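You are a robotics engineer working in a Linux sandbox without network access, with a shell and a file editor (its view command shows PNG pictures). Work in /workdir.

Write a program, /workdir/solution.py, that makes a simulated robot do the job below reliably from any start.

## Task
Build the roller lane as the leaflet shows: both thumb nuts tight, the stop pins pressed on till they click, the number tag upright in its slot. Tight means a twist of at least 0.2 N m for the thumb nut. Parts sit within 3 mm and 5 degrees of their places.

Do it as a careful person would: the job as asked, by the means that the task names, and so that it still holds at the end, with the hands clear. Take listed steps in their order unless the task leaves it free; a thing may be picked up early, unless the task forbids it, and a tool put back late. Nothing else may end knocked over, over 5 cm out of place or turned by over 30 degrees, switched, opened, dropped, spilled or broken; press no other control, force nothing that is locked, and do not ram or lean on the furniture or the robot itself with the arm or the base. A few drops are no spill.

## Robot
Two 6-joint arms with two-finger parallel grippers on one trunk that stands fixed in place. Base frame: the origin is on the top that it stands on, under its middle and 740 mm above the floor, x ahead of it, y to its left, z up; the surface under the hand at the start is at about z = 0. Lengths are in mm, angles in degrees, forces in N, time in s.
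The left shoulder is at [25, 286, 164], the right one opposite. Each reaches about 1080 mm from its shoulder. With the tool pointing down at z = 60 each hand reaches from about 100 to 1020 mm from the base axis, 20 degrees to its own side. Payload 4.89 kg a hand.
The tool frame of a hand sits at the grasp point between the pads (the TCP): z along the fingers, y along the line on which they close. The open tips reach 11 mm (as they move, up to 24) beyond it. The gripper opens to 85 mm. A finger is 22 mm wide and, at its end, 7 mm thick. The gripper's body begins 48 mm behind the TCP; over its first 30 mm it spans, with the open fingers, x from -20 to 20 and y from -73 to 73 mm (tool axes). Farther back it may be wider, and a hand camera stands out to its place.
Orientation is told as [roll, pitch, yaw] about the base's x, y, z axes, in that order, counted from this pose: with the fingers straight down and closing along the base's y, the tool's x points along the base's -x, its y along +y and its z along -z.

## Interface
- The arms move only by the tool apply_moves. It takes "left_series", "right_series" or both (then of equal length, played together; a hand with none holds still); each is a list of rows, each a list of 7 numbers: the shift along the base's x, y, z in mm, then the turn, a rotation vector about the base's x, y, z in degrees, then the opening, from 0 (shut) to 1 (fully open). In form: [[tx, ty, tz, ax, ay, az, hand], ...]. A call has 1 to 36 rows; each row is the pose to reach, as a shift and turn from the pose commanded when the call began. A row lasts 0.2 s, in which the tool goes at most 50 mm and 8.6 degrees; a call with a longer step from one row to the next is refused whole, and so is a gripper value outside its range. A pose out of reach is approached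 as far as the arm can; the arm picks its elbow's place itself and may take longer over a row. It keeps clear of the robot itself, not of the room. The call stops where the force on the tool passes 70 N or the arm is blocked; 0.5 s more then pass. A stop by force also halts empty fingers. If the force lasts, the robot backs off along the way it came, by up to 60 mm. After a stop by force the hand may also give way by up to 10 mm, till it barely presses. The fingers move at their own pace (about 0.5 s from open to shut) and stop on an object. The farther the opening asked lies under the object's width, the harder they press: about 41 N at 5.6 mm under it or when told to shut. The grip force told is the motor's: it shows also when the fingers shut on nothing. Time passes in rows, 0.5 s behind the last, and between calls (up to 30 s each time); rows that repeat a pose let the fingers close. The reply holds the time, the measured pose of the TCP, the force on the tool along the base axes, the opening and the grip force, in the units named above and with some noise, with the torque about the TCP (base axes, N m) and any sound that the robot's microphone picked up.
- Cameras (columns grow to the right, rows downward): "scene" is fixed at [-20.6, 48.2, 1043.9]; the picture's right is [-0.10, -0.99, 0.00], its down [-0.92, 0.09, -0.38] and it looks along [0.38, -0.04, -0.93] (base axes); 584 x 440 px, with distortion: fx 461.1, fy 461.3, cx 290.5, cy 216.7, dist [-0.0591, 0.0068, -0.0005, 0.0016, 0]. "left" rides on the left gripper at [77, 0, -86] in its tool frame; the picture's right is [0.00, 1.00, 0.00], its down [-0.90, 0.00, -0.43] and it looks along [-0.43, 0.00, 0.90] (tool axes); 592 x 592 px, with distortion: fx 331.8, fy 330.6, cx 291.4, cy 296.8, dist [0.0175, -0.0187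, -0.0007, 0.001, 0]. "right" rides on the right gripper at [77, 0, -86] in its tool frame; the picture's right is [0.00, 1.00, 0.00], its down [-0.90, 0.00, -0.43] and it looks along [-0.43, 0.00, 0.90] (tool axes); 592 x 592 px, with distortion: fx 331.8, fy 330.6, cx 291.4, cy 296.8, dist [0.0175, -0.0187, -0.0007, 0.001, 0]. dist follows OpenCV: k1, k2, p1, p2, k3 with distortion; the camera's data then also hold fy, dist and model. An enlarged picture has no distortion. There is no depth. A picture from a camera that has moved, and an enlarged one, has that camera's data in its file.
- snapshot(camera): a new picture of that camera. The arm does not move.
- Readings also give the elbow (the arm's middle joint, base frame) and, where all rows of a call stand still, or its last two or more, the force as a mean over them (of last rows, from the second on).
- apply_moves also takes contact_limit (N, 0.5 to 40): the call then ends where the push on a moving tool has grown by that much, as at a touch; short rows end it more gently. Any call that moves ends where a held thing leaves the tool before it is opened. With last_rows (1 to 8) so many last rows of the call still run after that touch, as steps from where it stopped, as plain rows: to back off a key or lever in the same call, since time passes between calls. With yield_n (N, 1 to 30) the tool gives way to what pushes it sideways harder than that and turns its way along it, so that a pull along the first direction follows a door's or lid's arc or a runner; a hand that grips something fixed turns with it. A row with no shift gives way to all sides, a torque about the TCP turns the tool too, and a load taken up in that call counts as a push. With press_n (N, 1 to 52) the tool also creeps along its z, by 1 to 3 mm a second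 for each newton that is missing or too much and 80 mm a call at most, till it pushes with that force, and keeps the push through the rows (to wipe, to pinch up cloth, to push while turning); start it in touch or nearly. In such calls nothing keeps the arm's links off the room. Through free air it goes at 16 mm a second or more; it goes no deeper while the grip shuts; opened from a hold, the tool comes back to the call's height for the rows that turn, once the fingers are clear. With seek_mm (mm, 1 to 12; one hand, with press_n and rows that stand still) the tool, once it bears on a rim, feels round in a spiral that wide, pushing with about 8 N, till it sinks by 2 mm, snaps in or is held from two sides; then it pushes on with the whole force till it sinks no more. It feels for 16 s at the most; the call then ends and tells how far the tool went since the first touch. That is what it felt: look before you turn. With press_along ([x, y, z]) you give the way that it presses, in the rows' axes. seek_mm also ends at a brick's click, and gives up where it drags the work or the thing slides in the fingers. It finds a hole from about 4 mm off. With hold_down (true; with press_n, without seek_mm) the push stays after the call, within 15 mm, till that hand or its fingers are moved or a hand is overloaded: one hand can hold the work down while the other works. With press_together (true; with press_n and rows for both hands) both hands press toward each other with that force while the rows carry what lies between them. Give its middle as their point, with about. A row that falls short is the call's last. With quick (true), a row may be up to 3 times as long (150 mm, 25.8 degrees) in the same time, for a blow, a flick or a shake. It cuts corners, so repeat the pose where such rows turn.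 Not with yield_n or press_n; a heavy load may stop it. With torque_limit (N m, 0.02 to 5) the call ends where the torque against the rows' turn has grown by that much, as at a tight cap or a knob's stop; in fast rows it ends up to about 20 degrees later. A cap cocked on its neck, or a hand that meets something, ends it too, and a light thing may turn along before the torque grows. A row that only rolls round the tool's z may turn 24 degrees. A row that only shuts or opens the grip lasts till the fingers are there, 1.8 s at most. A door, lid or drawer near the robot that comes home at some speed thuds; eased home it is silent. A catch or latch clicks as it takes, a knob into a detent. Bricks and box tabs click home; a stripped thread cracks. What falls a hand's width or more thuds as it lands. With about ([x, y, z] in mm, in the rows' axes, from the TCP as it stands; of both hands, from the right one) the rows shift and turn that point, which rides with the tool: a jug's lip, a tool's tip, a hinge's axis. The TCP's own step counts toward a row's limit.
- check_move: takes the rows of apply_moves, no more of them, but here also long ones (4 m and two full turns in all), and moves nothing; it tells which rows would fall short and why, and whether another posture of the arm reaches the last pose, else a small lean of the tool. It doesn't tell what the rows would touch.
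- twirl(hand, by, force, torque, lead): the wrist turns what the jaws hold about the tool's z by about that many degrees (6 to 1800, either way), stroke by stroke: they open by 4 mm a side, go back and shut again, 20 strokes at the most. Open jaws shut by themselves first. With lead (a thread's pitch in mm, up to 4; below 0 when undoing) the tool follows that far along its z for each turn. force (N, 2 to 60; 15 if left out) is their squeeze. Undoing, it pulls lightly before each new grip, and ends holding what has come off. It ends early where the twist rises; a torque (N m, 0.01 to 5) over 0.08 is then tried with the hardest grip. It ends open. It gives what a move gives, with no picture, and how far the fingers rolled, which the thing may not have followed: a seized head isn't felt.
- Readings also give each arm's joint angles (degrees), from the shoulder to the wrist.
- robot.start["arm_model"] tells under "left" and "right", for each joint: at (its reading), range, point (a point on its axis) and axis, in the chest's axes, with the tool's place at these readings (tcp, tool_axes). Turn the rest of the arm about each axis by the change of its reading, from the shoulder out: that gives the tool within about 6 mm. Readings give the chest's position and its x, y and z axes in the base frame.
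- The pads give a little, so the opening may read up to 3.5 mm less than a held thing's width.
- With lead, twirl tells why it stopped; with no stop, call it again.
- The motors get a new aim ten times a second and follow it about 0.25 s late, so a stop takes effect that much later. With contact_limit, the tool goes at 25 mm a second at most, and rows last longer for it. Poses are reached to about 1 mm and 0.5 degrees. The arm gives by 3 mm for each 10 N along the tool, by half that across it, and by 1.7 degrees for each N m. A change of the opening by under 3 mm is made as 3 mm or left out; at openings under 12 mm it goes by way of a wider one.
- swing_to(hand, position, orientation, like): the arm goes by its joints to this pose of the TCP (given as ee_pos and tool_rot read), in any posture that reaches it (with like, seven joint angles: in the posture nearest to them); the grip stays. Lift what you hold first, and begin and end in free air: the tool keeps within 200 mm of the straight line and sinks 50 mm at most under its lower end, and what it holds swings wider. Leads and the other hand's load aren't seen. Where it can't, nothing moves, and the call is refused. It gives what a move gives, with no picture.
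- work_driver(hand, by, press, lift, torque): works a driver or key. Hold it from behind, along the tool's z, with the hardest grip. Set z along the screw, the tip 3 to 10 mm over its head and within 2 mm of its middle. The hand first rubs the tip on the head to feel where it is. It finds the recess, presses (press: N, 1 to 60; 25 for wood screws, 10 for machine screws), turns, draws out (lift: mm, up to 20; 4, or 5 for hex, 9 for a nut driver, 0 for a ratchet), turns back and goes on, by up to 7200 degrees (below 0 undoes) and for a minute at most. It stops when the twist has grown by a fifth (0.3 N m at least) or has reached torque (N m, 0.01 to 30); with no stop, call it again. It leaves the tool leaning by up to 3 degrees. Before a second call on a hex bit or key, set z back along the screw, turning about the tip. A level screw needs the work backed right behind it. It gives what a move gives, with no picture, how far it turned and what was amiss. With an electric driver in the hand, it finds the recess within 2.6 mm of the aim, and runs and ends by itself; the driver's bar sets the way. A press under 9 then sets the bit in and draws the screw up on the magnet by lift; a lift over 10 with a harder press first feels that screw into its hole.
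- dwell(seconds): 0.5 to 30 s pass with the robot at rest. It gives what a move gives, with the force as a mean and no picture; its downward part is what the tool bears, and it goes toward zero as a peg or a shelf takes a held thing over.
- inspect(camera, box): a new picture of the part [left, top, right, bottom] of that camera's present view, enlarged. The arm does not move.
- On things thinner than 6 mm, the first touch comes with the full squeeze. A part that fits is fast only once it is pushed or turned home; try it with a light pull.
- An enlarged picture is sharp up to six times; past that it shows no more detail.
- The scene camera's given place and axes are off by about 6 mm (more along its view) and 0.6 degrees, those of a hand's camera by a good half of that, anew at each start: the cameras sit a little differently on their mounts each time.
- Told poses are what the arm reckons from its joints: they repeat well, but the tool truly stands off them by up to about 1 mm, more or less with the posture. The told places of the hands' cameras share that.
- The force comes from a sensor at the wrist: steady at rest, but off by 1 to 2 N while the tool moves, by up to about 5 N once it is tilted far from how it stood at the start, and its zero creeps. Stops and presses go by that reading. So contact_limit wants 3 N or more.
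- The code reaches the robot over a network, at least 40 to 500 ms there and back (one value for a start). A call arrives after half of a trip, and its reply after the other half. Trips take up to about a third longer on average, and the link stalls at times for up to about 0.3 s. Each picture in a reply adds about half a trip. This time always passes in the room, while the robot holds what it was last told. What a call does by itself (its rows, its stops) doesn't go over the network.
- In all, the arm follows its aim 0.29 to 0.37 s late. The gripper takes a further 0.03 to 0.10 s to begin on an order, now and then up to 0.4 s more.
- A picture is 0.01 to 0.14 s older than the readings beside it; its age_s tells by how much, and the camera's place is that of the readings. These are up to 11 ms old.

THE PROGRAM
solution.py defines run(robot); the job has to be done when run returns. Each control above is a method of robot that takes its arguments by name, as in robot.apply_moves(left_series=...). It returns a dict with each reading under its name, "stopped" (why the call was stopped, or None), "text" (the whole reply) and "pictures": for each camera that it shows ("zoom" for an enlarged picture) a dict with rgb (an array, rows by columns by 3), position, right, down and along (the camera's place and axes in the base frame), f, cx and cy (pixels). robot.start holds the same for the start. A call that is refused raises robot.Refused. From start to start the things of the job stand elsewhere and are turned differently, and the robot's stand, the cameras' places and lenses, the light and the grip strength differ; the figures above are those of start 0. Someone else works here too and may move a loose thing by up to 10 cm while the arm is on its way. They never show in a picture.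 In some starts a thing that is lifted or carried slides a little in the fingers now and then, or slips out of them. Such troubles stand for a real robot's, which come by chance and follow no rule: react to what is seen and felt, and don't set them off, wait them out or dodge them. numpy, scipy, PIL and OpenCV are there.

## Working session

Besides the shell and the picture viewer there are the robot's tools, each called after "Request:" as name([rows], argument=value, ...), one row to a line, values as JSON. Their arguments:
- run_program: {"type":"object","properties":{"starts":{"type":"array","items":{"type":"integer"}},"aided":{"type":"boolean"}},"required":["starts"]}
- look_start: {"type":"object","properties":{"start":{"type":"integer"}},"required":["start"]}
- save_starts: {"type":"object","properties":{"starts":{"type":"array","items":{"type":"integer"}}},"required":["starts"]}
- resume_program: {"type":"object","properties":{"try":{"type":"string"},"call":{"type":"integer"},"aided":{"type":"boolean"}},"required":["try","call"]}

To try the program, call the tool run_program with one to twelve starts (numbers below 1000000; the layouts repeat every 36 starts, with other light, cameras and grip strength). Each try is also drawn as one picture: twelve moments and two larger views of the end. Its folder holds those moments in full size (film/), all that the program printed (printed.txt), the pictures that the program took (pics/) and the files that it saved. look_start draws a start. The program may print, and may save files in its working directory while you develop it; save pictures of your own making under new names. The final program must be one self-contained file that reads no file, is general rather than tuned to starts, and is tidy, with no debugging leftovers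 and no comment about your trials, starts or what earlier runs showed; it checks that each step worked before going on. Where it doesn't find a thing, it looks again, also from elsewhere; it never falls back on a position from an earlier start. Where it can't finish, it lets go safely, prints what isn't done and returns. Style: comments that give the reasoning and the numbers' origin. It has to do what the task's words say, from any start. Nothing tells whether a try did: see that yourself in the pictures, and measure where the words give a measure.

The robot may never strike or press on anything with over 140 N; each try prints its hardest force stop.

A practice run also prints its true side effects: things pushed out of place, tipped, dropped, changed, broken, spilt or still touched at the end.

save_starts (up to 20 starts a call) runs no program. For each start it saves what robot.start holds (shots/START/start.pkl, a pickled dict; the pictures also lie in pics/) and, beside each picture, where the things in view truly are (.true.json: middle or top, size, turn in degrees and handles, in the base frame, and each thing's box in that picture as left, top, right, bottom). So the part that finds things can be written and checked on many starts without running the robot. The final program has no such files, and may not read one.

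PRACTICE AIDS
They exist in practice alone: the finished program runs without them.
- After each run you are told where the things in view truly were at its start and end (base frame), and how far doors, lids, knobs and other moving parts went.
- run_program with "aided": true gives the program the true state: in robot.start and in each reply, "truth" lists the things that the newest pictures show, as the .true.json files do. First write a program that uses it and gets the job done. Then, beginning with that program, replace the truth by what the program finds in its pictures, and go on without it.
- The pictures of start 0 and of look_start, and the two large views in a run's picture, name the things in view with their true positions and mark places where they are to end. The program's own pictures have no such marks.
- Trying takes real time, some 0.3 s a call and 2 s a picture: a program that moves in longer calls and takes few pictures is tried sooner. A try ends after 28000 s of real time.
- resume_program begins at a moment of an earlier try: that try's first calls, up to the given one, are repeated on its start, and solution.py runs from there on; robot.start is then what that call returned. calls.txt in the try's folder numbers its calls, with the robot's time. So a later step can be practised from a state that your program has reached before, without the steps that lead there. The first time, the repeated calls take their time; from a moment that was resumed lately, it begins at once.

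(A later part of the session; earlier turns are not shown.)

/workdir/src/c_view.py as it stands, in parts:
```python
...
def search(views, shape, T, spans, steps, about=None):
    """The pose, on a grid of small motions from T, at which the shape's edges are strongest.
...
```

```bash
cd /workdir && cat src/b_parts.py src/i_find.py
```

```text
# ----------------------------------------------------------------------------------------------
# The kit, as measured in close pictures. A part's own axes: z up as it sits in the lane, the
# fingers close along x, and y is its long side. The frame's: origin on the table midway between
# the studs, x from the deck toward the open end.
# ----------------------------------------------------------------------------------------------

NOTCHES = (-115, -69, -23, 23, 69, 115)
TRAY_SLOTS = (-105, -63, -21, 21, 63, 105)
SIDES = (-1, 1)
# The strokes of the "P4" on either face of the tag, in mm to the right of its middle and up from its foot.
NUMBER = [[(-11, 18), (-11, 32), (-4, 32), (-2, 28), (-4, 24), (-11, 24)], [(9, 18), (9, 32), (2, 22), (12, 22)]]
COIL = [(5, 13), (8.3, 16.3), (11.7, 19.7)]  # half the sizes of the loops on the reader's top; its underside is plain


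def trough_shape(first, last, notches, inner, floor, top):
    """A floor between two notched walls, as both the frame and the roller tray have."""
    s = Shape(7)
    ends = [first] + [x + e for x in notches for e in (-5.4, 5.4)] + [last]
    for g in SIDES:
        for a, b in zip(ends[::2], ends[1::2]):
            s.rectangle(a, b, g * inner, g * 71, top)
        s.box(first, last, g * inner, g * 71, 0, top)
        s.line((first, g * 71, 0), (last, g * 71, 0))
        s.line((last, g * 71, 0), (last, g * 71, top))
    s.rectangle(first, last, -inner, inner, floor)
    s.box(first, last, -inner, inner, 0, floor)
    return s


def frame_shape():
    s = trough_shape(-140, 150, NOTCHES, 57, 7, 40)
    for g in SIDES:
        s.line((-205, g * 71, 0), (-140, g * 71, 0))
        for x, y, top, radius, tip in ((-92, 64, 49, 2.5, 1.3), (92, 64, 49, 2.5, 1.3),
                                       (0, 64, 66, 3, 2), (-158, 26, 56, 3, 1.8)):
            s.ring((x, g * y, top), tip, count=8)
            s.drum((x, g * y, (top + 30) / 2), top - 30, radius)
        s.line((g * 21, -29, 13), (g * 21, 29, 13))
        s.line((-194 + g * 4.5, -20, 30), (-194 + g * 4.5, 20, 30))
        s.line((-198, g * 20.75, 30), (-190, g * 20.75, 30), widest=1)  # the tag's slot has little play lengthwise
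        s.box(g * 18, g * 21, -29, 29, 7, 13)
        s.line((-205, g * 71, 0), (-205, g * 71, 30))
    s.rectangle(-205, -140, -71, 71, 30)
    s.line((-205, -71, 0), (-205, 71, 0))
    s.box(-205, -140, -71, 71, 0, 30)
    return s


def reader_shape():
    s = Shape(3)
    s.box(-16.7, 16.7, -24.7, 24.7, 0.3, 13.7, edges=True)  # 34 x 50 x 14 with rounded edges
    return s


def roller_shape():
    s = Shape(4)
    s.drum((0, 0, 0), 106, 11, axis=1)
    s.drum((0, 0, 0), 110, 9, axis=1, outlines=False)
    for g in SIDES:
        s.drum((0, g * 62, 0), 14, 3, axis=1)
        s.ring((0, g * 53, 0), 11, axis=1, count=24)
        s.ring((0, g * 55, 0), 9, axis=1, count=24)
        s.ring((0, g * 69, 0), 2.8, axis=1, count=8)
    return s


def holed_bar_shape(width, length, height, holes):
    s = Shape(length / 30)
    s.box(-width / 2, width / 2, -length / 2, length / 2, 0, height, edges=True)
    for y, radius in holes:
        s.ring((0, y, height), radius)
    return s


def tag_shape():
    s = Shape(3)
    s.box(-2, 2, -20, 20, 0.3, 35.7, edges=True)
    return s


def nut_shape():
    s = Shape(3)
    s.drum((0, 0, 2.5), 5, 6.8)
    s.drum((0, 0, 10.7), 11, 12.6)
    s.ring((0, 0, 5.2), 12.6, count=36)
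    s.ring((0, 0, 16.3), 12.6, count=36)
    s.ring((0, 0, 17), 5.3)  # the brass bush
    s.ring((0, 0, 17), 3.3)
    s.ring((0, 0, 0), 6.8)
    s.ring((0, 0, 0), 3.3)
    return s


def pin_shape():
    s = Shape(2)
    s.drum((0, 0, 9.5), 19, 8)
    s.drum((0, 0, 20.5), 3, 4.5, outlines=False)
    s.ring((0, 0, 0), 8, count=24)
    s.ring((0, 0, 19), 8, count=24)
    s.ring((0, 0, 22), 4.5)
    return s


def tag_holder_shape():
    s = Shape(4)
    for g in SIDES:
        s.box(g * 4.5, g * 20, -30, 30, 0, 20, edges=True)
    return s


FRAME, TRAY, TAG_HOLDER = frame_shape(), trough_shape(-125, 125, TRAY_SLOTS, 58, 6, 28), tag_holder_shape()


class Kind:
    """A kind of thing.

    colour, size: its look from above, at the height `level` over the table.
    tips, floor: in own axes, where the fingertips belong, and how low their corners may come.
    slack: how much wider than the thing the fingers open.
    others: second-best grips, each as (turned by, shifted along it by, raised by).
    entry: how far above its place it first meets the lane.
    falls: the other ways in which it can come to rest, as rotation vectors.
    holds: for a tray or holder, the height of the origin of what sits in it."""

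    def __init__(self, name, shape, colour, size, level, tips=0, floor=0, slack=14, others=(), entry=0, falls=(),
                 holds=0):
        self.name, self.shape, self.colour, self.size, self.level = name, shape, colour, size, level
        self.tips, self.floor, self.slack, self.others, self.entry = tips, floor, slack, others, entry
        self.holds = holds
        self.round = size[0] == size[1]
        self.turns = np.arange(0, 360, 15 if self.round else 180)  # after these it is the same thing
        # Its poses on the table, the upright one first.
        self.rests = [pose((0, 0, -shape.lowest(rot(v)[2])), rot(v)) for v in [(0, 0, 0), *falls]]

    def rest_of(self, T):
        """The way of resting that is nearest to this pose."""
        return max(self.rests, key=lambda rest: rest[2, :3] @ T[2, :3])


class Thing:
    def __init__(self, kind, at=None):
        self.kind, self.shape, self.at = kind, kind.shape, at
        self.loose = kind in (NUT, PIN)  # it has yet to be tightened or pressed on
        self.lost = False  # it isn't at `at` any more
        self.examined = False  # `at` is fresh from pictures from several sides
        self.not_at = []  # poses at which the fingers felt nothing
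        self.carrier = None  # the tray, holder or frame that it sits in

    @property
    def middle(self):
        return apply(self.at, self.shape.middle)

    def covers(self, points, grow=0.0):
        """Whether points lie over the thing's footprint, grown by so much."""
        local = apply(inv(self.at), points * (1, 1, 0) + self.middle * EZ)
        return ((local > self.shape.low - grow) & (local < self.shape.high + grow)).all(-1)


ON_SIDE, ON_FLANK, ON_TOP = (90, 0, 0), (0, 90, 0), (180, 0, 0)
ON_BOSS = (42, 0, 0)  # a nut leaning on the rims of its boss and its body
LEANING = [(0, 35, 0), (0, 145, 0)]  # a tag on its foot or on its head, against something

LANE = Kind("frame", FRAME, "solid", (355, 142), 20)
ROLLER_TRAY = Kind("roller tray", TRAY, "solid", (250, 142), 20, holds=23.5)
HOLDER = Kind("tag holder", TAG_HOLDER, "black", (40, 60), 12, holds=6)
# The reader is taken above the pocket's rim, and a roller with the fingers in the 20 mm gaps beside it.
READER = Kind("tag reader", reader_shape(), "orange", (34, 50), 10, tips=7, floor=7, others=[(90, 0, 0)], entry=6,
              falls=[ON_SIDE, ON_FLANK, ON_TOP])
BRAKE = Kind("brake roller", roller_shape(), "black", (22, 110), 11, tips=-5.5, floor=-10, slack=7, entry=16)
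ROLLER = Kind("lane roller", BRAKE.shape, "white", (22, 110), 11, tips=-5.5, floor=-10, slack=7, entry=16)
RAIL = Kind("guide rail", holed_bar_shape(14, 260, 14, ((-92, 3.3), (0, 3.7), (92, 3.3))), "blue", (14, 260), 9,
            tips=3.5, floor=3, slack=10, others=[(0, 0, 4), (0, 46, 0), (0, -46, 0), (0, 46, 4), (0, -46, 4)],
            entry=26, falls=[ON_FLANK])
NUT = Kind("thumb nut", nut_shape(), "black", (26, 26), 10, tips=5, floor=3, entry=12, falls=[ON_BOSS, ON_SIDE, ON_TOP])
BAR = Kind("stop bar", holed_bar_shape(22, 100, 12, ((-26, 3.7), (26, 3.7))), "red", (22, 100), 8,
           tips=3, floor=2.5, slack=9, others=[(0, 36, 0), (0, -36, 0)], entry=26, falls=[ON_FLANK])
PIN = Kind("stop pin", pin_shape(), "yellow", (16, 16), 12, tips=6, floor=3, entry=14, falls=[ON_SIDE, ON_TOP])
TAG = Kind("number tag", tag_shape(), "solid", (4, 40), 20, tips=22, floor=17, entry=14, falls=[ON_FLANK, *LEANING])

# The leaflet's steps in order: what goes where, in the frame's axes. The brake roller takes the
# second notch from the stop end.
STEPS = ([(READER, shift(0, 0, 7)), (BRAKE, shift(NOTCHES[1], 0, 35))]
         + [(ROLLER, shift(x, 0, 35)) for x in NOTCHES if x != NOTCHES[1]]
         + [(RAIL, flat(0, g * 64, 40, 90)) for g in SIDES]
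         + [(NUT, shift(0, g * 64, 54)) for g in SIDES]
         + [(BAR, shift(-158, 0, 30))]
         + [(PIN, shift(-158, g * 26, 42)) for g in SIDES]
         + [(TAG, shift(-194, 0, 16))])


def seats_in(carrier, kind):
    """The places in a frame, tray or holder that take this kind of thing."""
    if carrier is LANE:
        return [place for part, place in STEPS if part.shape is kind.shape]
    if carrier is ROLLER_TRAY and kind.shape is ROLLER.shape:
        return [shift(x, 0, carrier.holds) for x in TRAY_SLOTS]
    return [shift(0, 0, carrier.holds)] if (carrier, kind) == (HOLDER, TAG) else []


# ----------------------------------------------------------------------------------------------
# Finding a thing again that has fallen or been moved, however it lies now.
# ----------------------------------------------------------------------------------------------

NEARBY = 130  # mm; someone may move a thing by 100
STEP = 3.0  # mm between the places that are tried
SLOPES = np.linspace(-0.3, 0.3, 21)  # along a thing that has one end up on something
# A pose's merit is the share of the edges that fit, and up to 0.3 more if the colour ends at the
# outline or the pose is one of the thing's seats. Other things' edges and colours can give 0.65.
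SURE, LIKELY = 0.68, 0.5
LEGIBLE = 0.55  # the tag's number correlates by 0.8 with its strokes, other patterns by 0.3


def relief(things, points):
    """The height of the table, or of what stands on it, at these points of the table."""
    top, levels = np.zeros(len(points)), np.arange(1, 80, 2)
    for thing in things:
        near = norm(points[:, :2] - thing.middle[:2]) < norm(thing.shape.high - thing.shape.low) / 2
        columns = apply(inv(thing.at), (points[near, None] + levels[:, None] * EZ).reshape(-1, 3))
        inside = thing.shape.distance(columns).reshape(-1, len(levels)) < 0
        top[near] = np.maximum(top[near], ((levels + 1) * inside).max(1))
    return top


def landings(views, kind, rest, middles, ground, count):
    """Let the thing come down on the ground at all these places, turned every way. Returns the poses
    at which its colour and its edges show best."""
    shape = kind.shape
    centred = pose(-rest[:3, :3] @ shape.middle, rest[:3, :3])
    half = np.array([shape.extent(axis) for axis in rest[:3, :3]]) / 2
    # Its underside, as the lowest point inside it over each of three rows of stations.
    columns = half * np.stack(np.meshgrid((-0.6, 0, 0.6), np.linspace(-0.95, 0.95, int(half[1] / 4) + 3),
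                                          np.linspace(-1, 1, 21), indexing="ij"), -1)
    inside = shape.distance(apply(inv(centred), columns.reshape(-1, 3))).reshape(columns.shape[:3]) < 0.1
    stations, underside = columns[:, :, 0] * (1, 1, 0), np.where(inside, columns[..., 2], np.inf).min(-1)
    core = half * [(x, y, 0.3) for x in (-0.5, 0.5) for y in (-0.6, -0.2, 0.2, 0.6)]
    upright = kind.round and abs(rest[2, 2]) > 0.9
    found = []
    for yaw in [0] if upright else np.arange(0, 360 if kind.round else 180, np.degrees(1.3 * STEP / half.max())):
        Q = rot((0, 0, yaw))
        needed = (ground(middles[:, None, None] + stations @ Q.T) - underside).max(1)
        heights = np.array([(needed - slope * stations[0, :, 1]).max(1) + 3 * abs(slope) for slope in SLOPES])
        slopes = SLOPES[heights.argmin(0)]
        places = middles + heights.min(0)[:, None] * EZ

        def laid(points):
            return places[:, None] + points @ Q.T + (slopes[:, None] * points[:, 1])[..., None] * EZ

        inner, seen = sum(view.lookup((kind.colour,), laid(core)).sum(2) for view in views)
        colour = inner / np.maximum(seen, 1.5 * len(core))
        keep = np.flatnonzero(colour > 0.35)
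        if len(keep) == 0:
            continue
        places, slopes, edges = places[keep], slopes[keep], np.zeros(len(keep))
        for view in views:
            T = pose(np.median(places, 0), Q) @ centred
            points, _, normals = view.own_edges(shape, T)
            every = len(points) // 60 + 1
            pixels = view.project(laid(apply(centred, points[::every])))
            strength = view.edge_strength(pixels, normals[None, ::every], 2)
            edges += (strength / (strength + 2 * EDGE)).mean(1)
        score = edges * np.minimum(colour[keep], 0.8)
        found += [(score[k], pose(places[k], Q @ rot((np.degrees(np.arctan(slopes[k])), 0, 0))) @ centred)
                  for k in np.argsort(-score)[:20]]
    best = []
    for _, T in sorted(found, key=lambda landing: -landing[0]):
        if len(best) < count and not any(same_place(kind, T, other, 7) for other in best):
            best.append(T)
    return best


def same_place(kind, A, B, within):
    """Whether both ends of a thing lie that near at two poses, whichever end is which."""
    ends = kind.shape.middle + np.outer(SIDES, (EZ if kind.round else EY) * (kind.shape.high - kind.shape.middle))
    a, b = apply(A, ends), apply(B, ends)
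    return norm(a - b).max() < within or (not kind.round and norm(a - b[::-1]).max() < within)


def legibility(views, T):
    """How well the best view shows the number on a tag at this pose, as a correlation."""
    ink = np.zeros((18, 31), np.float32)
    cv2.polylines(ink, [np.int32(np.array(stroke) * (1, -1) + (15, 34)) for stroke in NUMBER], False, 1, 2)
    z, y = np.mgrid[36:14:-1, -17:18]  # 2 mm more all round
    best = 0
    for view in views:
        facing = unit(apply(inv(T), view.eye) - TAG.shape.middle)[0]
        face = apply(T, np.stack([2 + 0 * y, y, z], -1) * (np.sign(facing), np.sign(facing), 1))
        if abs(facing) > 0.15 and view.shows(face.reshape(-1, 3)).mean() > 0.8:
            # The slot shades the face from below, so each row counts from its own mean.
            seen, drawn = (image - image.mean(1, keepdims=True) for image in
                           (-view.lookup(("light",), face)[0], cv2.GaussianBlur(ink, (0, 0), 1)))
            best = max(best, cv2.matchTemplate(seen, drawn, cv2.TM_CCOEFF_NORMED).max())
    return best


class Finder(Eyes):
    def find(self, thing):
        """Look for a lost thing where it was last, and then all over the table."""
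        bulky = thing.kind in (LANE, ROLLER_TRAY)
        best = (0, None) if bulky else self.examine(thing, thing.middle)
        for places, enough in zip(OVERVIEWS, (SURE, LIKELY)):
            if best[0] > enough:
                break
            views = self.overviews(places)
            if bulky:
                best = find_trough(views, thing, thing.middle, 2 * NEARBY, self.others(thing))
                continue
            for place in self.sightings(views, thing):
                if best[0] < SURE:
                    merit, T = self.examine(thing, place)
                    if merit > best[0] + 0.05:
                        best = merit, T
        if best[0] < LIKELY:
            raise Hopeless(f"the {thing.kind.name} isn't to be seen")
        self.take_note(thing, best[1])

    def others(self, thing):
        return [t for t in self.things if thing not in (t, t.carrier) and not t.lost]

    def sightings(self, views, thing):
        """Places worth a close look: patches of its colour, new ones first, and the frame and the tray."""
        kind, found = thing.kind, []
        for rest in kind.rests:
            size = np.round([kind.shape.extent(axis) for axis in rest[:3, :3]])
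            for score, x, y, _ in itertools.islice(spot(views, kind.colour, size[:2], 0.7 * size[2], thing.middle, 900,
                                                        self.others(thing)), 8):
                place = np.array([x, y, 0])
                if self.room.table[cells(place)]:
                    found.append((score * (0.5 if self.room.heights[cells(place)] else 1), place))
        places = []
        for _, place in sorted(found, key=lambda patch: -patch[0]):
            if len(places) < 3 and all(norm(place - other) > NEARBY / 2 for other in places):
                places.append(place)
        troughs = {LANE: (-110, 60), ROLLER_TRAY: (0,)}  # the frame is too long for one look
        return places + [apply(t.at, (x, 0, 0)) for t in self.things for x in troughs.get(t.kind, ())]

    def examine(self, thing, place):
        """Look at this place from three sides, with an arm that can: (merit, pose)."""
        target = place * (1, 1, 0) + 20 * EZ
        self.switch_to(max(self.arms, key=lambda arm: (len(self.around(arm, target, 260, 3)), arm is self.arm)))
        if not self.arm.calibrated:
            self.calibrate()
        views = [view.among_things(but=thing) for view in self.look_around(target, 260, 3)]
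        return self.best_pose(views, thing, place) if len(views) > 1 else (0, None)

    def best_pose(self, views, thing, place):
        """(merit, pose) for the way the thing most likely lies near this place."""
        kind, shape, others = thing.kind, thing.shape, self.others(thing)
        steps = np.arange(-NEARBY - shape.high[1], NEARBY + shape.high[1], STEP)
        grid = place * (1, 1, 0) + np.stack(np.meshgrid(steps, steps, [0], indexing="ij"), -1)[:, :, 0]
        heights = relief(others, grid.reshape(-1, 3)).reshape(grid.shape[:2])

        def ground(points):
            index = np.clip(((points - grid[0, 0]) / STEP + 0.5).astype(int), 0, len(steps) - 1)
            return heights[index[..., 0], index[..., 1]]

        middles = grid[norm(grid - place * (1, 1, 0)) < NEARBY]
        rests = kind.rests[:1] if kind is RAIL else kind.rests
        guesses = [T for rest in rests for T in landings(views, kind, rest, middles, ground, 4 + 4 // len(rests))]
        # The relief has no slots and holes, so these are tried by themselves, with the thing home or not.
        seats = [t.at @ seat for t in others for seat in seats_in(t.kind, kind)]
        seats = [T for T in seats if norm(T[:2, 3] - place[:2]) < NEARBY]
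        guesses += [raised(T, height) for T in seats for height in np.arange(0, kind.entry, 14)]

        def plausible(T):
            sunk = np.any([t.shape.distance(apply(inv(t.at) @ T, shape.core)) < -0.5 for t in others], 0)
            return (sunk.mean() < 0.2 and coloured(views, kind, T)
                    and not any(same_place(kind, T, felt, 3) for felt in thing.not_at))

        def merit(T, quality):
            if kind is TAG:
                return quality + 1.5 * (legibility(views, T) - LEGIBLE)
            seated = any(same_place(kind, T, seat, 3) for seat in seats)
            points = apply(T, shape.points)
            if kind.round and not ground(points).any():  # the wrong way up it fits too, but sunk or afloat
                quality -= 0.05 * max(abs(points[:, 2].min()) - 1.5, 0)
            return quality + 0.3 * max(contrast(views, kind.colour, shape, T), 0.5 * seated)

        fits = [self.refine(views, thing, T) for T in guesses if plausible(T)]
        fits = [self.right_way_up(views, thing, *found) for found in fits]
        fits += [fit(views, shape, T, (1.5, 1.5, 1, 1, 1, 1), about=level_at(thing, T)) for T in seats if plausible(T)]
        best, T = max([(0, None)] + [(merit(T, quality), T) for T, quality in fits if plausible(T)],
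                      key=lambda found: found[0])
        if kind is READER and T is not None and not coil_agrees(views, T):
            over = turn(x=180) if abs(T[2, 0]) > 0.7 else turn(y=180)  # one that stands on an edge stays on it
            T = T @ pose(shape.middle) @ over @ pose(-shape.middle)
        return best, T

    def refine(self, views, thing, T):
        """Fit the thing's edges with all its motions free."""
        shape = thing.shape
        pitch = min(np.degrees(2 / max(shape.high - shape.middle)), 8)  # moves its ends by 2 mm
        roll = 0 if shape is ROLLER.shape else 8
        for spans in ((0, 0, 8, 3 * pitch, 2 * roll, 0), (3, 3, 2, pitch, roll, pitch)):
            T, _ = search(views, shape, T, spans, (1.5, 1.5, 2, pitch, 8, pitch / 2), level_at(thing, T))
        return fit(views, shape, T, (2, 2, 2, pitch, roll, pitch), (2, 1.5, 1, 0.7), level_at(thing, T))

    def right_way_up(self, views, thing, T, quality):
        """A rail's outline is the same on its flank, and a tag's nearly so whichever edge is up.
        The holes and the number tell."""
        middle = pose(thing.shape.middle)
        if thing.kind is RAIL:
            holes = apply(T, [[(0, y, 14) for y in (-92, 0, 92)]])
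            blue, seen = sum(view.lookup((RAIL.colour,), holes).sum((1, 2)) for view in views)
            if blue > 0.6 * max(seen, 1):
                return T @ middle @ turn(*ON_FLANK) @ inv(middle), quality
        if thing.kind is TAG and legibility(views, T) < LEGIBLE:
            turned = [T @ middle @ turn(x=angle) @ inv(middle) for angle in (90, 180, 270)]
            return self.refine(views, thing, max(turned, key=lambda P: legibility(views, P)))
        return T, quality

    def take_note(self, thing, T):
        """Keep the pose that was found, less a tilt or a height over the table that is within its errors."""
        kind, shape = thing.kind, thing.shape
        if shape is ROLLER.shape:  # how it is rolled means nothing
            across = unit(np.cross(T[:3, 1], EZ))
            T = pose(T[:3, 3], np.c_[across, T[:3, 1], np.cross(across, T[:3, 1])])
        if kind.holds:  # its contents keep their ends
            T = min(T, T @ turn(z=180), key=lambda P: gap(P, thing.at)[1])
        if kind.round and abs(T[2, 2]) < 0.9:  # its own x lies level
            T = T @ turn(z=np.degrees(np.arctan2(-T[2, 0], T[2, 1])))
        rest = kind.rest_of(T)
        tilt, middle = np.cross(T[:3, :3] @ rest[2, :3], EZ), apply(T, shape.middle)
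        over_table = middle[2] - apply(rest, shape.middle)[2]
        if over_table < 3 or norm(tilt) * max(shape.high - shape.middle) < 1.5:
            T = pose(middle, rot(np.degrees(tilt))) @ pose(-middle) @ T
        self.shift_with_contents(thing, raised(T, -over_table) if over_table < 3 else T)
        thing.lost, thing.examined, thing.carrier = False, True, None
```

```bash
cd /workdir && cat src/h_eyes.py; cat dev/x18.py; cat build.sh
```

```text
# ----------------------------------------------------------------------------------------------
# Finding and measuring things with the hands' cameras.
# ----------------------------------------------------------------------------------------------

# Overviews from 500 mm up, as the camera's x and y and the tool's yaw and pitch. Each shows the
# half of the table below it that the gripper doesn't hide; the second set fills in from other sides.
OVERVIEWS = [{"left": [(330, -100, -90, 25), (330, 200, -90, 25), (410, 330, 0, 22), (380, 250, 90, 25)],
              "right": [(340, -400, -90, 25), (340, -330, 90, 25), (330, 30, 90, 25)]},
             {"left": [(450, 100, 0, 22), (300, 100, 180, 22), (330, 380, -90, 25)],
              "right": [(340, -560, -90, 25), (410, -330, 0, 22), (450, -100, 0, 22), (300, -330, 180, 22)]}]

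MID_TABLE = np.array([300.0, -200.0])  # the middle of the part of the table that the arms reach
EDGES_FIT = 0.35  # of a part that is there, half or more of the edges fit; of an empty place, a quarter


def patches(views, kind, near, radius, taken, count):
    """(score, pose) for the places on the table whose colour and size best fit this kind of thing."""
    found = spot(views, kind.colour, kind.size, kind.level, near, radius, taken)
    return [(score, flat(x, y, 0, yaw)) for score, x, y, yaw in itertools.islice(found, count)]


def find_trough(views, trough, near, radius, taken):
    """(merit, pose) of the frame or the tray in overviews. A leaflet has the same size and many
    edges too, but only in the real thing do they fit sharply. Each view is fitted by itself, since
    the cameras may not be calibrated yet."""
    kind, shape, found = trough.kind, trough.shape, [(0, None)]
    ways = [turn(z=angle) @ pose(-shape.middle * EX) for angle in ((0, 180) if kind is LANE else (0,))]
    for (score, patch), way in itertools.product(patches(views, kind, near, radius, taken, 3), ways):
        T, _ = search(views, shape, patch @ way, (12, 12, 0, 0, 0, 3), (3, 3, 1, 1, 1, 1))
        fits = []
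        for view in views:
            if len(view.visible_edges(shape, T)[0]) > len(shape.points) / 6:
                guess, _ = search([view], shape, T, (8, 8, 12, 0, 0, 1), (2, 2, 4, 1, 1, 1))
                fits.append(fit([view], shape, guess, (3, 3, 5, 0.5, 0.5, 1), (3, 2, 1.5))[1])
        T, _ = fit(views, shape, T, (5, 5, 0, 0, 0, 2), (4, 3, 2))
        found.append(((score + np.mean(sorted(fits)[-2:] or 0)) / 2, T))
    return max(found, key=lambda trough: trough[0])


def level_at(thing, T):
    """Axes at the middle of a thing at pose T: upright, and along its own x or y, whichever lies flatter."""
    return flat(*apply(T, thing.shape.middle), yaw_of(T if abs(T[2, 0]) < 0.7 else T @ turn(z=90)))


class Eyes:
    def __init__(self, robot):
        self.robot = robot
        self.arms = [Arm(robot, "left"), Arm(robot, "right")]
        self.room = Room(self.arms)
        self.things = self.room.things
        self.frame = None
        self.arm = self.arms[1]  # the one at work; the other is parked

    def travel(self, arm, goal):
        """Through free air to a tool pose or a posture."""
        q = goal if goal.ndim == 1 else arm.joints(goal)[0]
        way = None if np.isnan(q).any() else self.room.route(arm, q)
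        if way is None:
            raise Trouble(f"no free way for the {arm.name} arm")
        if not arm.swing(way):
            raise Trouble(f"the {arm.name} arm didn't arrive ({arm.stopped or 'a row fell short'})")

    def park(self, arm):
        if np.abs(arm.q - arm.parked)[:5].max() > 3:
            self.travel(arm, np.r_[arm.parked[:5], arm.q[5]])

    def switch_to(self, arm):
        self.park(next(a for a in self.arms if a is not arm))
        self.arm = arm

    def look(self, arm):
        if arm.thing:
            arm.thing.at = arm.at @ arm.held
        picture = self.robot.snapshot(camera=arm.name)["pictures"][arm.name]
        blockers = [(hand_shape(arm.opening), arm.at)] + [(OVERHANG, pose(a.base)) for a in self.arms]
        blockers += [rod_shape(*rod) for rod in POST + [rod for a in self.arms for rod in a.links(a.q)[1]]]
        return View(picture, arm.mount_error, arm.table, blockers, arm.mat, self.things)

    def overviews(self, places):
        views = []
        for arm in self.arms:
            self.switch_to(arm)
            own = []
            for x, y, yaw, pitch in places[arm.name]:
                axes = tool_axes(yaw, pitch)
                try:
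                    self.travel(arm, pose((x, y, 500) - axes @ arm.camera[:3, 3], axes))
                except Trouble:
                    continue
                own.append(self.look(arm))
            if own and arm.mat is None:
                arm.mat = mat_colour(own)
            for view in own:
                view.mat = arm.mat
            views += own
        return views

    def survey(self):
        for arm in self.arms:
            arm.go(raised(arm.at, max(440 - arm.at[2, 3], 0)), opening=0)
        views = []
        # A part in the open scores 0.5 to 0.9. With all views taken, less will do.
        for places, least in zip(OVERVIEWS, (0.45, 0.2)):
            views += self.overviews(places)
            missing = self.find_kit(views, least)
            if not missing:
                self.room.map_out(views)
                return
        raise Trouble("not found: " + ", ".join(missing))

    def find_kit(self, views, least):
        """Find all things of the kit in overviews; returns the names of those that aren't there."""
        self.things.clear()
        for trough in (Thing(LANE), Thing(ROLLER_TRAY)):
            merit, trough.at = find_trough(views, trough, MID_TABLE, 700, self.things)
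            if merit < least + 0.2:
                return [trough.kind.name]
            self.things.append(trough)
        self.frame, tray = self.things
        missing = []
        for kind, count in ((HOLDER, 1), (READER, 1), (RAIL, 2), (BAR, 1), (NUT, 2), (PIN, 2)):
            best = patches(views, kind, self.frame.middle, 650, self.things, count)
            found = [T for score, T in best if score > least]
            self.things += [Thing(kind, T) for T in found]
            missing += [kind.name] * (count - len(found))
        if not missing:
            self.fill(next(t for t in self.things if t.kind is HOLDER), [(TAG, *seats_in(HOLDER, TAG))])
            slots = seats_in(ROLLER_TRAY, ROLLER)
            darkest = np.argmax([share(views, "black", BRAKE.shape, tray.at @ slot) for slot in slots])
            self.fill(tray, [(BRAKE if k == darkest else ROLLER, slot) for k, slot in enumerate(slots)])
        return missing

    def fill(self, carrier, contents):
        for kind, place in contents:
            self.things.append(Thing(kind, carrier.at @ place))
            self.things[-1].carrier = carrier

    def shift_with_contents(self, carrier, T):
        for thing in self.things:
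            if thing.carrier is carrier:
                thing.at = T @ inv(carrier.at) @ thing.at
        carrier.at = T

    def around(self, arm, target, distance, count):
        """Postures, turned far from each other, that show the target well clear of the fingers."""
        sight = arm.camera[:3, :3] @ unit(np.array([0, -0.3, 1]))  # a third of the way up from the middle
        axes = np.array([tool_axes(yaw, pitch) for pitch in (-10, 10, 30) for yaw in range(0, 360, 15)])
        postures = arm.joints([pose(target - Q @ (arm.camera[:3, 3] + distance * sight), Q) for Q in axes])
        free = np.flatnonzero(~np.isnan(postures).any(1))
        if len(free):
            free = free[(self.room.clearance(arm, postures[free], arm.asked, arm.load) > (12, 30, 30)).all(1)]
        postures, axes = postures[free], axes[free].reshape(-1, 9)
        chosen = [np.argmin(norm(postures - arm.q))] if len(free) else []
        while len(chosen) < min(count, len(free)):
            chosen.append(np.argmax(np.min([norm(axes - axes[k]) for k in chosen], 0)))
        return sorted(postures[chosen], key=lambda q: q[5])

    def look_around(self, target, distance, count):
        """Pictures of the target from different sides, from farther off where the room is tight."""
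        for farther in (0, 60, 120):
            postures = self.around(self.arm, target, distance + farther, count)
            if len(postures) == count:
                break
        views = []
        for q in postures:
            try:
                self.travel(self.arm, q)
            except Trouble:
                continue
            views.append(self.look(self.arm))
        return views

    def calibrate(self):
        """The camera sits some mm off its told place. That shifts the frame differently in pictures
        from different sides, so five of them give both the camera's true place and the frame's."""
        shape, views, matches = self.frame.shape, [], []
        for view in self.look_around(apply(self.frame.at, (-30, 0, 30)), 270, 5):
            view = view.among_things(but=self.frame)
            T, _ = search([view], shape, self.frame.at, (15, 15, 20, 0, 0, 2), (3, 3, 4, 1, 1, 1))
            T, quality = fit([view], shape, T, (4, 4, 6, 0.5, 0.5, 1), (3, 2, 1.2, 0.8))
            if quality > EDGES_FIT:
                views.append(view)
                matches.append(view.match(shape, T, 1.0))
        if len(views) < 3:
            self.frame.lost = True
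            raise Trouble("the frame isn't where it was")

        def misses(values):
            for view in views:
                view.at = view.told @ nudge(values[:6])
            return np.concatenate([v.misses(m, self.frame.at @ nudge(values[6:])) for v, m in zip(views, matches)])

        values = np.zeros(12)
        for reach in (30, 10, 3, 2, 1.5, 1):
            weights = np.concatenate([m[3] for m in matches])
            values = settle(misses, weights, values, (4, 4, 8, 0.5, 0.5, 0.5, 8, 8, 1, 0.15, 0.15, 2), reach / 3)
            misses(values)
            if reach < 10:
                matches = [view.match(shape, self.frame.at @ nudge(values[6:]), reach / 2) for view in views]
        T = self.frame.at @ nudge(values[6:])
        self.arm.calibrate(nudge(values[:6]), T[2, 3])
        self.shift_with_contents(self.frame, flat(*T[:2, 3], 0, yaw_of(T)))

    def measure(self, view, thing, T, span, spin):
        """The pose of a thing that rests near T, by its edges, and the share of them that fit."""
        spin = 0 if thing.kind.round and abs(T[2, 2]) > 0.9 else spin
        views = [view.among_things(but=thing)]
        guesses = [T]
        # The second search is for a long thing whose end was hidden before.
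        for spans in ((span, span, 0, 0, 0, spin), (0, round(thing.shape.high[1] / 2), 0, 0, 0, 0)):
            guesses.append(search(views, thing.shape, guesses[-1], spans, np.ones(6), level_at(thing, guesses[-1]))[0])
        fits = [fit(views, thing.shape, G, (2, 2, 0.5, 0, 0, spin / 2), about=level_at(thing, G)) for G in guesses]
        # Parallel edges can fit about as well some mm aside, so a farther search has to do clearly better.
        return fits[np.argmax([quality - 0.03 * k for k, (_, quality) in enumerate(fits)])]

    def recognise(self, view, thing, T, span, spin):
        """Take the thing to rest near T if both its edges and its colour are there."""
        T, quality = self.measure(view, thing, T, span, spin)
        views = [view.among_things(but=thing)]
        if quality < EDGES_FIT or not coloured(views, thing.kind, T):
            return False
        if thing.kind is READER and not coil_agrees(views, T):
            return False
        self.shift_with_contents(thing, T)
        return True

    def locate(self, view, thing):
        """Measure a thing where it should be, after what it sits in."""
        if thing.carrier:
            self.locate(view, thing.carrier)
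        if self.recognise(view, thing, thing.at, *((5, 2) if thing.carrier or thing.examined else (12, 12))):
            return
        if not thing.examined:  # several pictures are surer than one
            thing.lost = True
            raise Trouble(f"the {thing.kind.name} isn't where it was")

    def locate_frame(self, view):
        T, quality = self.measure(view, self.frame, flat(*self.frame.at[:2, 3], 0, yaw_of(self.frame.at)), 4, 1)
        if quality < EDGES_FIT:
            self.frame.lost = True
            raise Trouble("the frame isn't where it was")
        self.shift_with_contents(self.frame, T)

    def in_hand(self, view, thing):
        """Measure the held thing. It mostly sits as it lay, give or take some mm along its length;
        only a clearly better fit shows that it has slid down or swivelled between the pads."""
        arm, shape = self.arm, thing.shape
        pads = arm.at @ shift(z=tip_depth(arm.opening) - 7)
        lengthwise = pose(pads[:3, 3], np.c_[unit(np.cross(pads[:3, 1], EZ)), pads[:3, 1], EZ])
        lengthwise[:3, 2] = np.cross(lengthwise[:3, 0], lengthwise[:3, 1])
        best = (arm.at @ arm.held, -1.0)
        for spans, step, spread in (((6, 2, 0, 0, 0, 0), 0.5, (1, 1, 0.3, 0.1, 0.3, 0.3)),
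                                    ((8, 0, 8, 0, 14, 0), 1, (1.5, 1, 1.5, 0.1, 2, 0.3)),
                                    ((shape.high[1] + HALF_FINGER, 0, 0, 0, 0, 0), 1, (1, 1, 1, 0.1, 1, 0.3))):
            T, _ = search([view], shape, best[0], spans, np.full(6, step), lengthwise)
            found = fit([view], shape, T, spread, about=lengthwise)
            if found[1] > best[1] + 0.1:
                best = found
        if best[1] < EDGES_FIT:
            raise Trouble("it doesn't show in the fingers as it should")
        thing.at = best[0]
        arm.held = inv(arm.at) @ thing.at
def _run(robot):
    """drop the reader in and around the frame, and fit it from there"""
    job=Job(robot); job.survey(); place=STEPS[0][1]; shape0=job.frame.shape
    rng=np.random.default_rng(int(abs(robot.start['left_ee_pos'][0])*10))
    b=next(t for t in job.things if t.kind is READER); P=job.planner
    def tell(s):
        v=job.look(job.arm); print(s,[(t['centre'],t['tilt']) for t in v.log['truth'] or [] if t['name']=='tag reader'],'#%d'%v.log['i'])
    for trial in range(6):
        try:
            job.regroup(); plan=job.choose(READER,place); job.pick(plan); arm=plan.arm
            for _ in range(300):
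                end=job.frame.at@flat(rng.uniform(-200,100),rng.uniform(-85,85),rng.uniform(75,95),rng.uniform(0,360))@turn(x=rng.uniform(-50,50))
                T=end@plan.grip.tool; q=arm.joints([T,raised(T,30)])
                if not np.isnan(q).any() and (job.room.clearance(arm,q,48,without=[b])>(5,8,10)).all(): break
            job.reach(T,30); arm.go(T,step=15); job.let_go(30); b.lost=True
            job.regroup(); tell('found %s up %s'%(b.middle.round(),b.at[2,:3].round(2)))
            job.step(READER,place); tell('   fitted')
            job.frame.shape=shape0; job.things.append(b); b.examined=False; b.at=job.frame.at@place
        except Hopeless as e: print('failed',e); break
        except (Trouble,ValueError,TypeError) as e: print('staging failed',e)
    job.withdraw()
#!/bin/sh
cd /workdir
if [ "$1" = final ]; then cat src/[a-y]_*.py > solution.py; else cat src/[a-y]_*.py dev/tail.py dev/hooks.py $2 > solution.py; fi
python3 -m py_compile solution.py && rm -rf __pycache__
```

```bash
cd /workdir && ls -d */072* 072* 2>/dev/null; for d in $(ls -d */072* 072* 2>/dev/null); do echo == $d; cat $d/printed.txt | cut -c1-170; tail -n 3 $d/calls.txt | cut -c1-150; done; cat dev/tail.py dev/hooks.py | head -120; grep -n "core" src/a_geom.py
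```

```text
runs/072_start13
runs/072_start2
runs/072_start21
== runs/072_start13
found [322. 134.  14.] up [0. 0. 1.] [([323.0, 134.0, 15.0], 0)] #16
   fitted [([311.0, 12.0, 15.0], 0)] #20
found [152. -39.   7.] up [ 0.  0. -1.] [([152.0, -40.0, 8.0], 180)] #25
   fitted [([311.0, 11.0, 15.0], 0)] #31
found [294.  98.  14.] up [-0.  0.  1.] [([293.0, 98.0, 15.0], 0)] #36
   fitted [([312.0, 11.0, 15.0], 0)] #40
found [306.  62.  14.] up [-0.  0.  1.] [([305.0, 62.0, 15.0], 0)] #45
   fitted [([312.0, 12.0, 15.0], 0)] #49
found [327. 121.  15.] up [ 0.  0. -1.] [([327.0, 121.0, 15.0], 180)] #54
   fitted [([311.0, 12.0, 15.0], 0)] #61
found [114. 188.   7.] up [-0. -0.  1.] [([114.0, 188.0, 8.0], 0)] #66
   fitted [([311.0, 11.0, 15.0], 0)] #70
346 792.2 s apply_moves
347 797.3 s apply_moves
348 799.7 s apply_moves
== runs/072_start2
found [ 307. -241.   24.] up [-0.99  0.04 -0.09] [([310.0, -243.0, 24.0], 90)] #23
   fitted [([297.0, -323.0, 15.0], 0)] #29
found [ 413. -397.   22.] up [ 0.  0. -1.] [([413.0, -397.0, 22.0], 180)] #34
tag reader: it slipped out of the fingers
   fitted [([295.0, -323.0, 18.0], 7)] #45
found [ 271. -258.   15.] up [ 0. -0.  1.] [([273.0, -258.0, 15.0], 0)] #50
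tag reader: it stops 11 mm above its place and 0 mm beside it
   fitted [([297.0, -323.0, 15.0], 0)] #59
found [ 281. -402.   15.] up [-0. -0. -1.] [([282.0, -403.0, 15.0], 180)] #64
   fitted [([297.0, -322.0, 15.0], 0)] #70
found [ 266. -212.   15.] up [-0.  0.  1.] [([267.0, -212.0, 15.0], 0)] #75
failed no grip reaches both the tag reader and its place
422 1004.5 s snapshot
423 1013.5 s apply_moves
424 1016.1 s apply_moves
== runs/072_start21
found [ 205. -277.   10.] up [-0.08  0.08 -0.99] [([206.0, -278.0, 11.0], 173)] #26
   fitted [([244.0, -101.0, 15.0], 0)] #32
found [88. -2.  7.] up [-0.  0. -1.] [([89.0, -4.0, 8.0], 180)] #37
   fitted [([244.0, -102.0, 15.0], 0)] #44
found [317.  80.  37.] up [-0.  0.  1.] [([317.0, 79.0, 38.0], 0)] #49
   fitted [([244.0, -102.0, 15.0], 0)] #53
found [ 440. -181.    7.] up [ 0. -0. -1.] [([440.0, -180.0, 8.0], 180)] #58
   fitted [([244.0, -102.0, 15.0], 0)] #65
found [366.  83.   7.] up [ 0. -0.  1.] [([366.0, 82.0, 8.0], 0)] #70
failed no grip reaches both the tag reader and its place
405 1035.1 s snapshot
406 1045.1 s apply_moves
407 1048.7 s apply_moves


# ---- development only ----
import pickle, time, os, traceback
_LOG=[]; _T0=time.process_time(); _TR={}
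np.set_printoptions(precision=2,suppress=True,linewidth=200)
def _say(*a):
    open('notes.txt','a').write(' '.join(str(round(float(x),2)) if isinstance(x,(float,np.floating)) else str(x) for x in a)+'\n')
class _Rb:
    def __init__(s,r): s._r=r; s.start=r.start; s.n=0; s.clock=0; s.last=None
    def __getattr__(s,k):
        f=getattr(s._r,k)
        if not callable(f): return f
        if k=='Refused': return f
        def g(**kw):
            r=f(**kw); s.n+=1; s.last=r; s.clock=r.get('clock',s.clock)
            if r.get('stopped') and k=='apply_moves' and 'changed by as much' not in r['stopped']: _say('   STOP call',s.n,r['stopped'][:90],r['left_ee_pos' if 'left_series' in kw else 'right_ee_pos'])
            if 'seek_mm' in kw: _say('   SEEK call',s.n,[l for l in r['text'].split('\n') if 'felt' in l or 'seek' in l or 'sank' in l or 'touch' in l][:2])
            if 'leant' in r.get('text',''): _say('   LEANT call',s.n,[l for l in r['text'].split('\n') if 'leant' in l])
            if r.get('heard'): _say('   HEARD call',s.n,r['heard'])
            return r
        return g
def _note(self,*a,**k): _say('  [%d %.0fs]'%(self.robot.n,self.robot.clock),*a,*[f'{x}={np.round(v,2) if isinstance(v,(float,np.ndarray,np.floating)) else v}' for x,v in k.items()])
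_look=Eyes.look
def look(self,arm,*a,**k):
    v=_look(self,arm,*a,**k); r=self.robot.last
    p=dict(r['pictures'][arm.name]); p.update(hand=arm.name,tool=arm.at,q=[x.q for x in self.arms],opening=arm.opening,truth=r.get('truth'),mount=arm.mount_error,mat=arm.mat,table0=arm.table,
        things=[(t.kind.name,t.at.copy(),False) for t in self.things],lost=[k for k,t in enumerate(self.things) if t.lost],held=[k for k,t in enumerate(self.things) if t is arm.thing],n=self.robot.n,fits=[],tag=traceback.extract_stack()[-2].name)
    v.log=p; p['i']=len(_LOG); _LOG.append(p); return v
Eyes.look=look
_SH={id(k.shape):k.name for k in (LANE,ROLLER_TRAY,HOLDER,READER,ROLLER,RAIL,NUT,BAR,PIN,TAG)}
_fit=fit
def fit(views,shape,T,*a,**k):
    R,q=_fit(views,shape,T,*a,**k)
    if len(views)==1:
        v=views[0]; v.log['fits'].append((_SH.get(id(shape)),R,q,v.visible_edges(shape,R)[1]))
    return R,q
def _wrap(cls,name,show):
    f=getattr(cls,name)
    def g(self,*a,**k):
        try: r=f(self,*a,**k)
        except Trouble as e: _note(self,name,'TROUBLE',e); raise
        try: o=show(self,r,*a,**k)
        except Exception as e: o=('show failed',repr(e))
        if o is not None: _note(self,name,*o)
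        return r
    setattr(cls,name,g)
def _six(T): return np.r_[T[:3,3],rotvec(T)]
def _err(name,T,shape):
    tr=[t for t in (_LOG[-1]['truth'] or []) if t['name'].endswith(name.split()[-1])]
    c=apply(T,(shape.low+shape.high)/2)
    if not tr: return ''
    t=min(tr,key=lambda t:norm(c-t['centre'])); return 'err %s'%(c-t['centre']).round(1)
def _fits(v,n=3): return [round(f[2],2) for f in v.log['fits'][-n:]]
_wrap(Eyes,'survey',lambda s,r:([int(a.parked[0]) for a in s.arms],s.room.wall,'cpu %.0f'%(time.process_time()-_T0)))
_wrap(Eyes,'calibrate',lambda s,r:(s.arm.name,_six(s.arm.mount_error),s.arm.table,_err('frame',s.frame.at,FRAME),[round(p['fits'][-1][2],2) for p in _LOG[-5:]]))
_wrap(Eyes,'locate',lambda s,r,v,t:('#%d'%v.log['i'],t.kind.name,_fits(v),_err(t.kind.name,t.at,t.shape)))
_wrap(Eyes,'locate_frame',lambda s,r,v:(_fits(v,2),s.frame.at[:3,3],yaw_of(s.frame.at)))
_wrap(Eyes,'in_hand',lambda s,r,v,t:('#%d'%v.log['i'],_fits(v),_six(s.arm.grip.tool@s.arm.held),_err(t.kind.name,t.at,t.shape)))

_wrap(Job,'choose',lambda s,r,kind,place:('=====',kind.name,r.arm.name,'cost',r.cost,'tilt',round(angle_between((r.start@r.grip.tool)[:3,2],-EZ)),r.stroke or '','' if r.final else 'TABLE %s'%r.end[:3,3]))
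_wrap(Job,'approach',lambda s,r,plan:None if norm((inv(plan.thing.at@plan.grip.tool)@r)[:3,3])<.1 and s.arm.asked==plan.grip.opening else ('CLOSE',(inv(plan.thing.at@plan.grip.tool)@r)[1,3],s.arm.asked,s.planner.leeway(plan.thing,plan.grip)[0]))
_wrap(Job,'drag',lambda s,r,plan:(plan.end[:3,3]-plan.start[:3,3],))
_wrap(Job,'lower',lambda s,r,T,*a:('proud',r,'off',(s.arm.at-T)[:2,3],'deg',gap(s.arm.at,T)[1],'touch %.0fN'%s.arm.force[2] if s.arm.stopped else ''))
_wrap(Job,'pick',lambda s,r,plan:('opening',plan.arm.opening,'grip',s.robot.last[plan.arm.name+'_gripper_force']))
_wrap(Job,'press_on',lambda s,r:(r,s.arm.heard,s.arm.force))
_wrap(Job,'screw_on',lambda s,r,*a:(s.arm.torque[2],s.arm.thing.loose,s.faults,'z',(s.arm.at@s.arm.held)[2,3]))
_wrap(Job,'feel_height',lambda s,r,*a:(_six(s.arm.grip.tool@s.arm.held),))
_wrap(Job,'set_down',lambda s,r,end:(end[:3,3],))
_wrap(Job,'put',lambda s,r,place,stroke:('#%d'%_LOG[-1]['i'],[(round(f[2],2),_six(inv(s.frame.at@place)@f[1])[[0,1,2,5]].round(1)) for f in _LOG[-1]['fits'][-2:]]))
_run=run
def run(robot):
    try: _run(_Rb(robot))
    except Exception: _say(traceback.format_exc()); print(traceback.format_exc().strip().split('\n')[-1])
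    finally:
        _say('cpu',time.process_time()-_T0)
        for p in _LOG: p['rgb']=cv2.imencode('.jpg',p['rgb'],[cv2.IMWRITE_JPEG_QUALITY,98,cv2.IMWRITE_JPEG_SAMPLING_FACTOR,cv2.IMWRITE_JPEG_SAMPLING_FACTOR_444])[1]
        pickle.dump(_LOG,open('log.pkl','wb'))
_bp=Finder.best_pose
def best_pose(self,views,thing,place):
    t0=time.process_time(); q,T=_bp(self,views,thing,place)
    views[-1].log['exam']=dict(n=len(views),thing=self.things.index(thing),place=place,q=q,T=T,carriers=[t.carrier and self.things.index(t.carrier) for t in self.things])
    tr=[t for v in views for t in (v.log['truth'] or []) if t['name']==thing.kind.name and all(norm(o.middle-t['centre'])>5 for o in self.things if o is not thing)]
    _note(self,'EXAM #%d'%views[-1].log['i'],thing.kind.name,'q',q,*([] if T is None else [apply(T,thing.shape.middle).round(1),T[2,:3]]),'cpu %.0f'%(time.process_time()-t0),*[(t['centre'],t['tilt'],t['yaw']) for t in tr[:1]])
    return q,T
Finder.best_pose=best_pose
_send=Arm.send
def send(self,poses,opening=None,**limits):
    ok=_send(self,poses,opening,**limits)
    if not ok and not self.stopped and not limits:
        _say('   SHORT call',self.robot.n,self.name,'rows',len(poses),'gap',np.round(gap(self.at,poses[-1]),1),'q',self.q,'goal q',self.joints(poses[-1])[0],self.robot.last['text'].split('chest axes')[1][60:].replace('\n',' | ')[:300])
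    return ok
Arm.send=send
_send2=Arm.send
def send(self,poses,opening=None,**limits):
    z=self.torque[2]; ok=_send2(self,poses,opening,**limits)
    if self.thing and self.thing.kind is NUT and len(poses)==3 and poses[0] is poses[1]: _say('   TW %.2f -> %.2f'%(z,self.torque[2]))
    return ok
Arm.send=send
182:    def core(self):
```

```bash
cd /workdir && sed -n 150,200p src/a_geom.py; python3 - <<'E'
import glob,re,collections
op=collections.defaultdict(list)
for f in sorted(glob.glob('runs/0[5-7]*/notes.txt')):
    kind=None
    for l in open(f):
        m=re.search(r'===== (.*?) (left|right) ',l)
        if m: kind=m.group(1)+(' T' if 'TABLE' in l else '')
        m=re.search(r'pick opening ([\d.]+)',l)
        if m: op[kind].append(float(m.group(1)))
import numpy as np
for k,v in op.items():
    v=np.sort(v); print(k,len(v),v[:3],np.median(v),v[-6:])
E
grep -n "" runs/072_start2/notes.txt | tail -n 8 | cut -c1-200; tail -n 5 runs/072_start21/notes.txt | cut -c1-200
```

```text
        self.boxes.append((np.minimum((x0, y0, z0), (x1, y1, z1)).astype(float),
                           np.maximum((x0, y0, z0), (x1, y1, z1)).astype(float)))
        self._enclose(*self.boxes[-1])
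        if edges:
            self.rectangle(x0, x1, y0, y1, z0)
            self.rectangle(x0, x1, y0, y1, z1)
            for x, y in itertools.product((x0, x1), (y0, y1)):
                self.line((x, y, z0), (x, y, z1))

    def drum(self, middle, length, radius, axis=2, outlines=True):
        self.drums.append((axis, np.array(middle, float), length / 2, radius))
        half = np.where(np.arange(3) == axis, length / 2, radius)
        self._enclose(middle - half, middle + half)
        if outlines:
            self.tubes.append(self.drums[-1])

    def joined(self, other, T):
        """A new shape of this one and another, which sits square to it at pose T."""
        s = copy.deepcopy(self)
        s._add(apply(T, other.points), other.tangents @ T[:3, :3].T)
        for corners in other.boxes:
            s.box(*apply(T, corners).T.ravel())
        for drum in other.drums:
            axis, middle, half, radius = drum
            s.drum(apply(T, middle), 2 * half, radius, abs(T[:3, axis]).argmax(), any(drum is d for d in other.tubes))
        return s

    @property
    def middle(self):
        return (self.low + self.high) / 2

    @property
    def core(self):
        """Points well inside the shape, in its upper half."""
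        steps = itertools.product((-0.3, 0, 0.3), np.linspace(-0.3, 0.3, 7), (0, 0.15, 0.3))
        return self.middle + np.array(list(steps)) * (self.high - self.low)

    def lowest(self, up):
        """The height of the lowest point, with this direction upward."""
        return min([np.minimum(low * up, high * up).sum() for low, high in self.boxes]
                   + [middle @ up - half * abs(up[axis]) - radius * np.sqrt(max(1 - up[axis] ** 2, 0))
                      for axis, middle, half, radius in self.drums])

    def extent(self, direction):
        return -self.lowest(direction) - self.lowest(-direction)

    def edges(self, eye):
        """Points and tangents of all edges, with the outlines of round bodies as seen from eye."""
        points, tangents = [self.points], [self.tangents]
        for axis, middle, half, radius in self.tubes:
            along = np.eye(3)[axis]
tag reader 93 [33.8 33.8 33.8] 34.0 [50.  50.  50.  50.  50.2 50.2]
brake roller 48 [21.4 21.4 21.4] 21.6 [21.6 21.7 21.7 21.7 21.8 22.1]
lane roller 243 [21.4 21.4 21.4] 21.6 [21.8 21.8 21.9 22.  22.  22.1]
guide rail 106 [13.9 13.9 13.9] 14.0 [14.1 14.1 14.1 14.1 14.1 14.1]
thumb nut 96 [25.1 25.2 25.2] 25.6 [26.  26.  26.1 26.1 26.1 26.4]
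stop bar 78 [21.8 21.8 21.8] 22.0 [22.1 22.1 22.1 22.1 22.1 22.4]
stop pin 97 [15.5 15.5 15.5] 15.7 [16.1 16.1 16.1 16.1 16.1 16.1]
number tag 67 [3.8 3.8 3.8] 4.0 [39.9 40.  40.  40.  40.  40. ]
stop pin T 5 [15.1 15.7 16. ] 16.0 [15.1 15.7 16.  16.  16.4]
number tag T 7 [39.9 39.9 40. ] 40.0 [39.9 40.  40.  40.  40.  40. ]
thumb nut T 1 [26.] 26.0 [26.]
tag reader T 40 [33.8 33.8 33.8] 34.0 [50.  50.2 50.2 50.2 50.4 50.4]
139:  [362 855s] choose ===== tag reader right cost 5.63 tilt 10  
140:  [364 857s] locate #71 frame [0.77, 0.77, 0.77] err [-0.4  0.5  0.3]
141:  [364 857s] locate #71 tag reader [0.87, 0.87, 0.87] err [-0.6  0.2 -0.4]
142:  [367 865s] lower proud -0.78 off [-0.74  0.22] deg 0.24 
143:  [370 871s] pick opening 33.8 grip 33.3
144:  [381 893s] EXAM #74 tag reader q 1.04 [ 266.3 -211.9   15.2] [-0.    0.01  1.  ] cpu 10 ([267.0, -212.0, 15.0], 0, 90.0)
145:  [422 1004s] choose TROUBLE no grip reaches both the tag reader and its place
146:cpu 126.19
  [345 862s] lower proud -0.1 off [ 0.23 -0.14] deg 0.7 
  [348 867s] pick opening 34.0 grip 35.7
  [361 896s] EXAM #69 tag reader q 0.96 [366.4  82.7   6.8] [ 0.02 -0.02  1.  ] cpu 10 ([366.0, 82.0, 8.0], 0, -97.0)
  [405 1035s] choose TROUBLE no grip reaches both the tag reader and its place
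cpu 124.48
```

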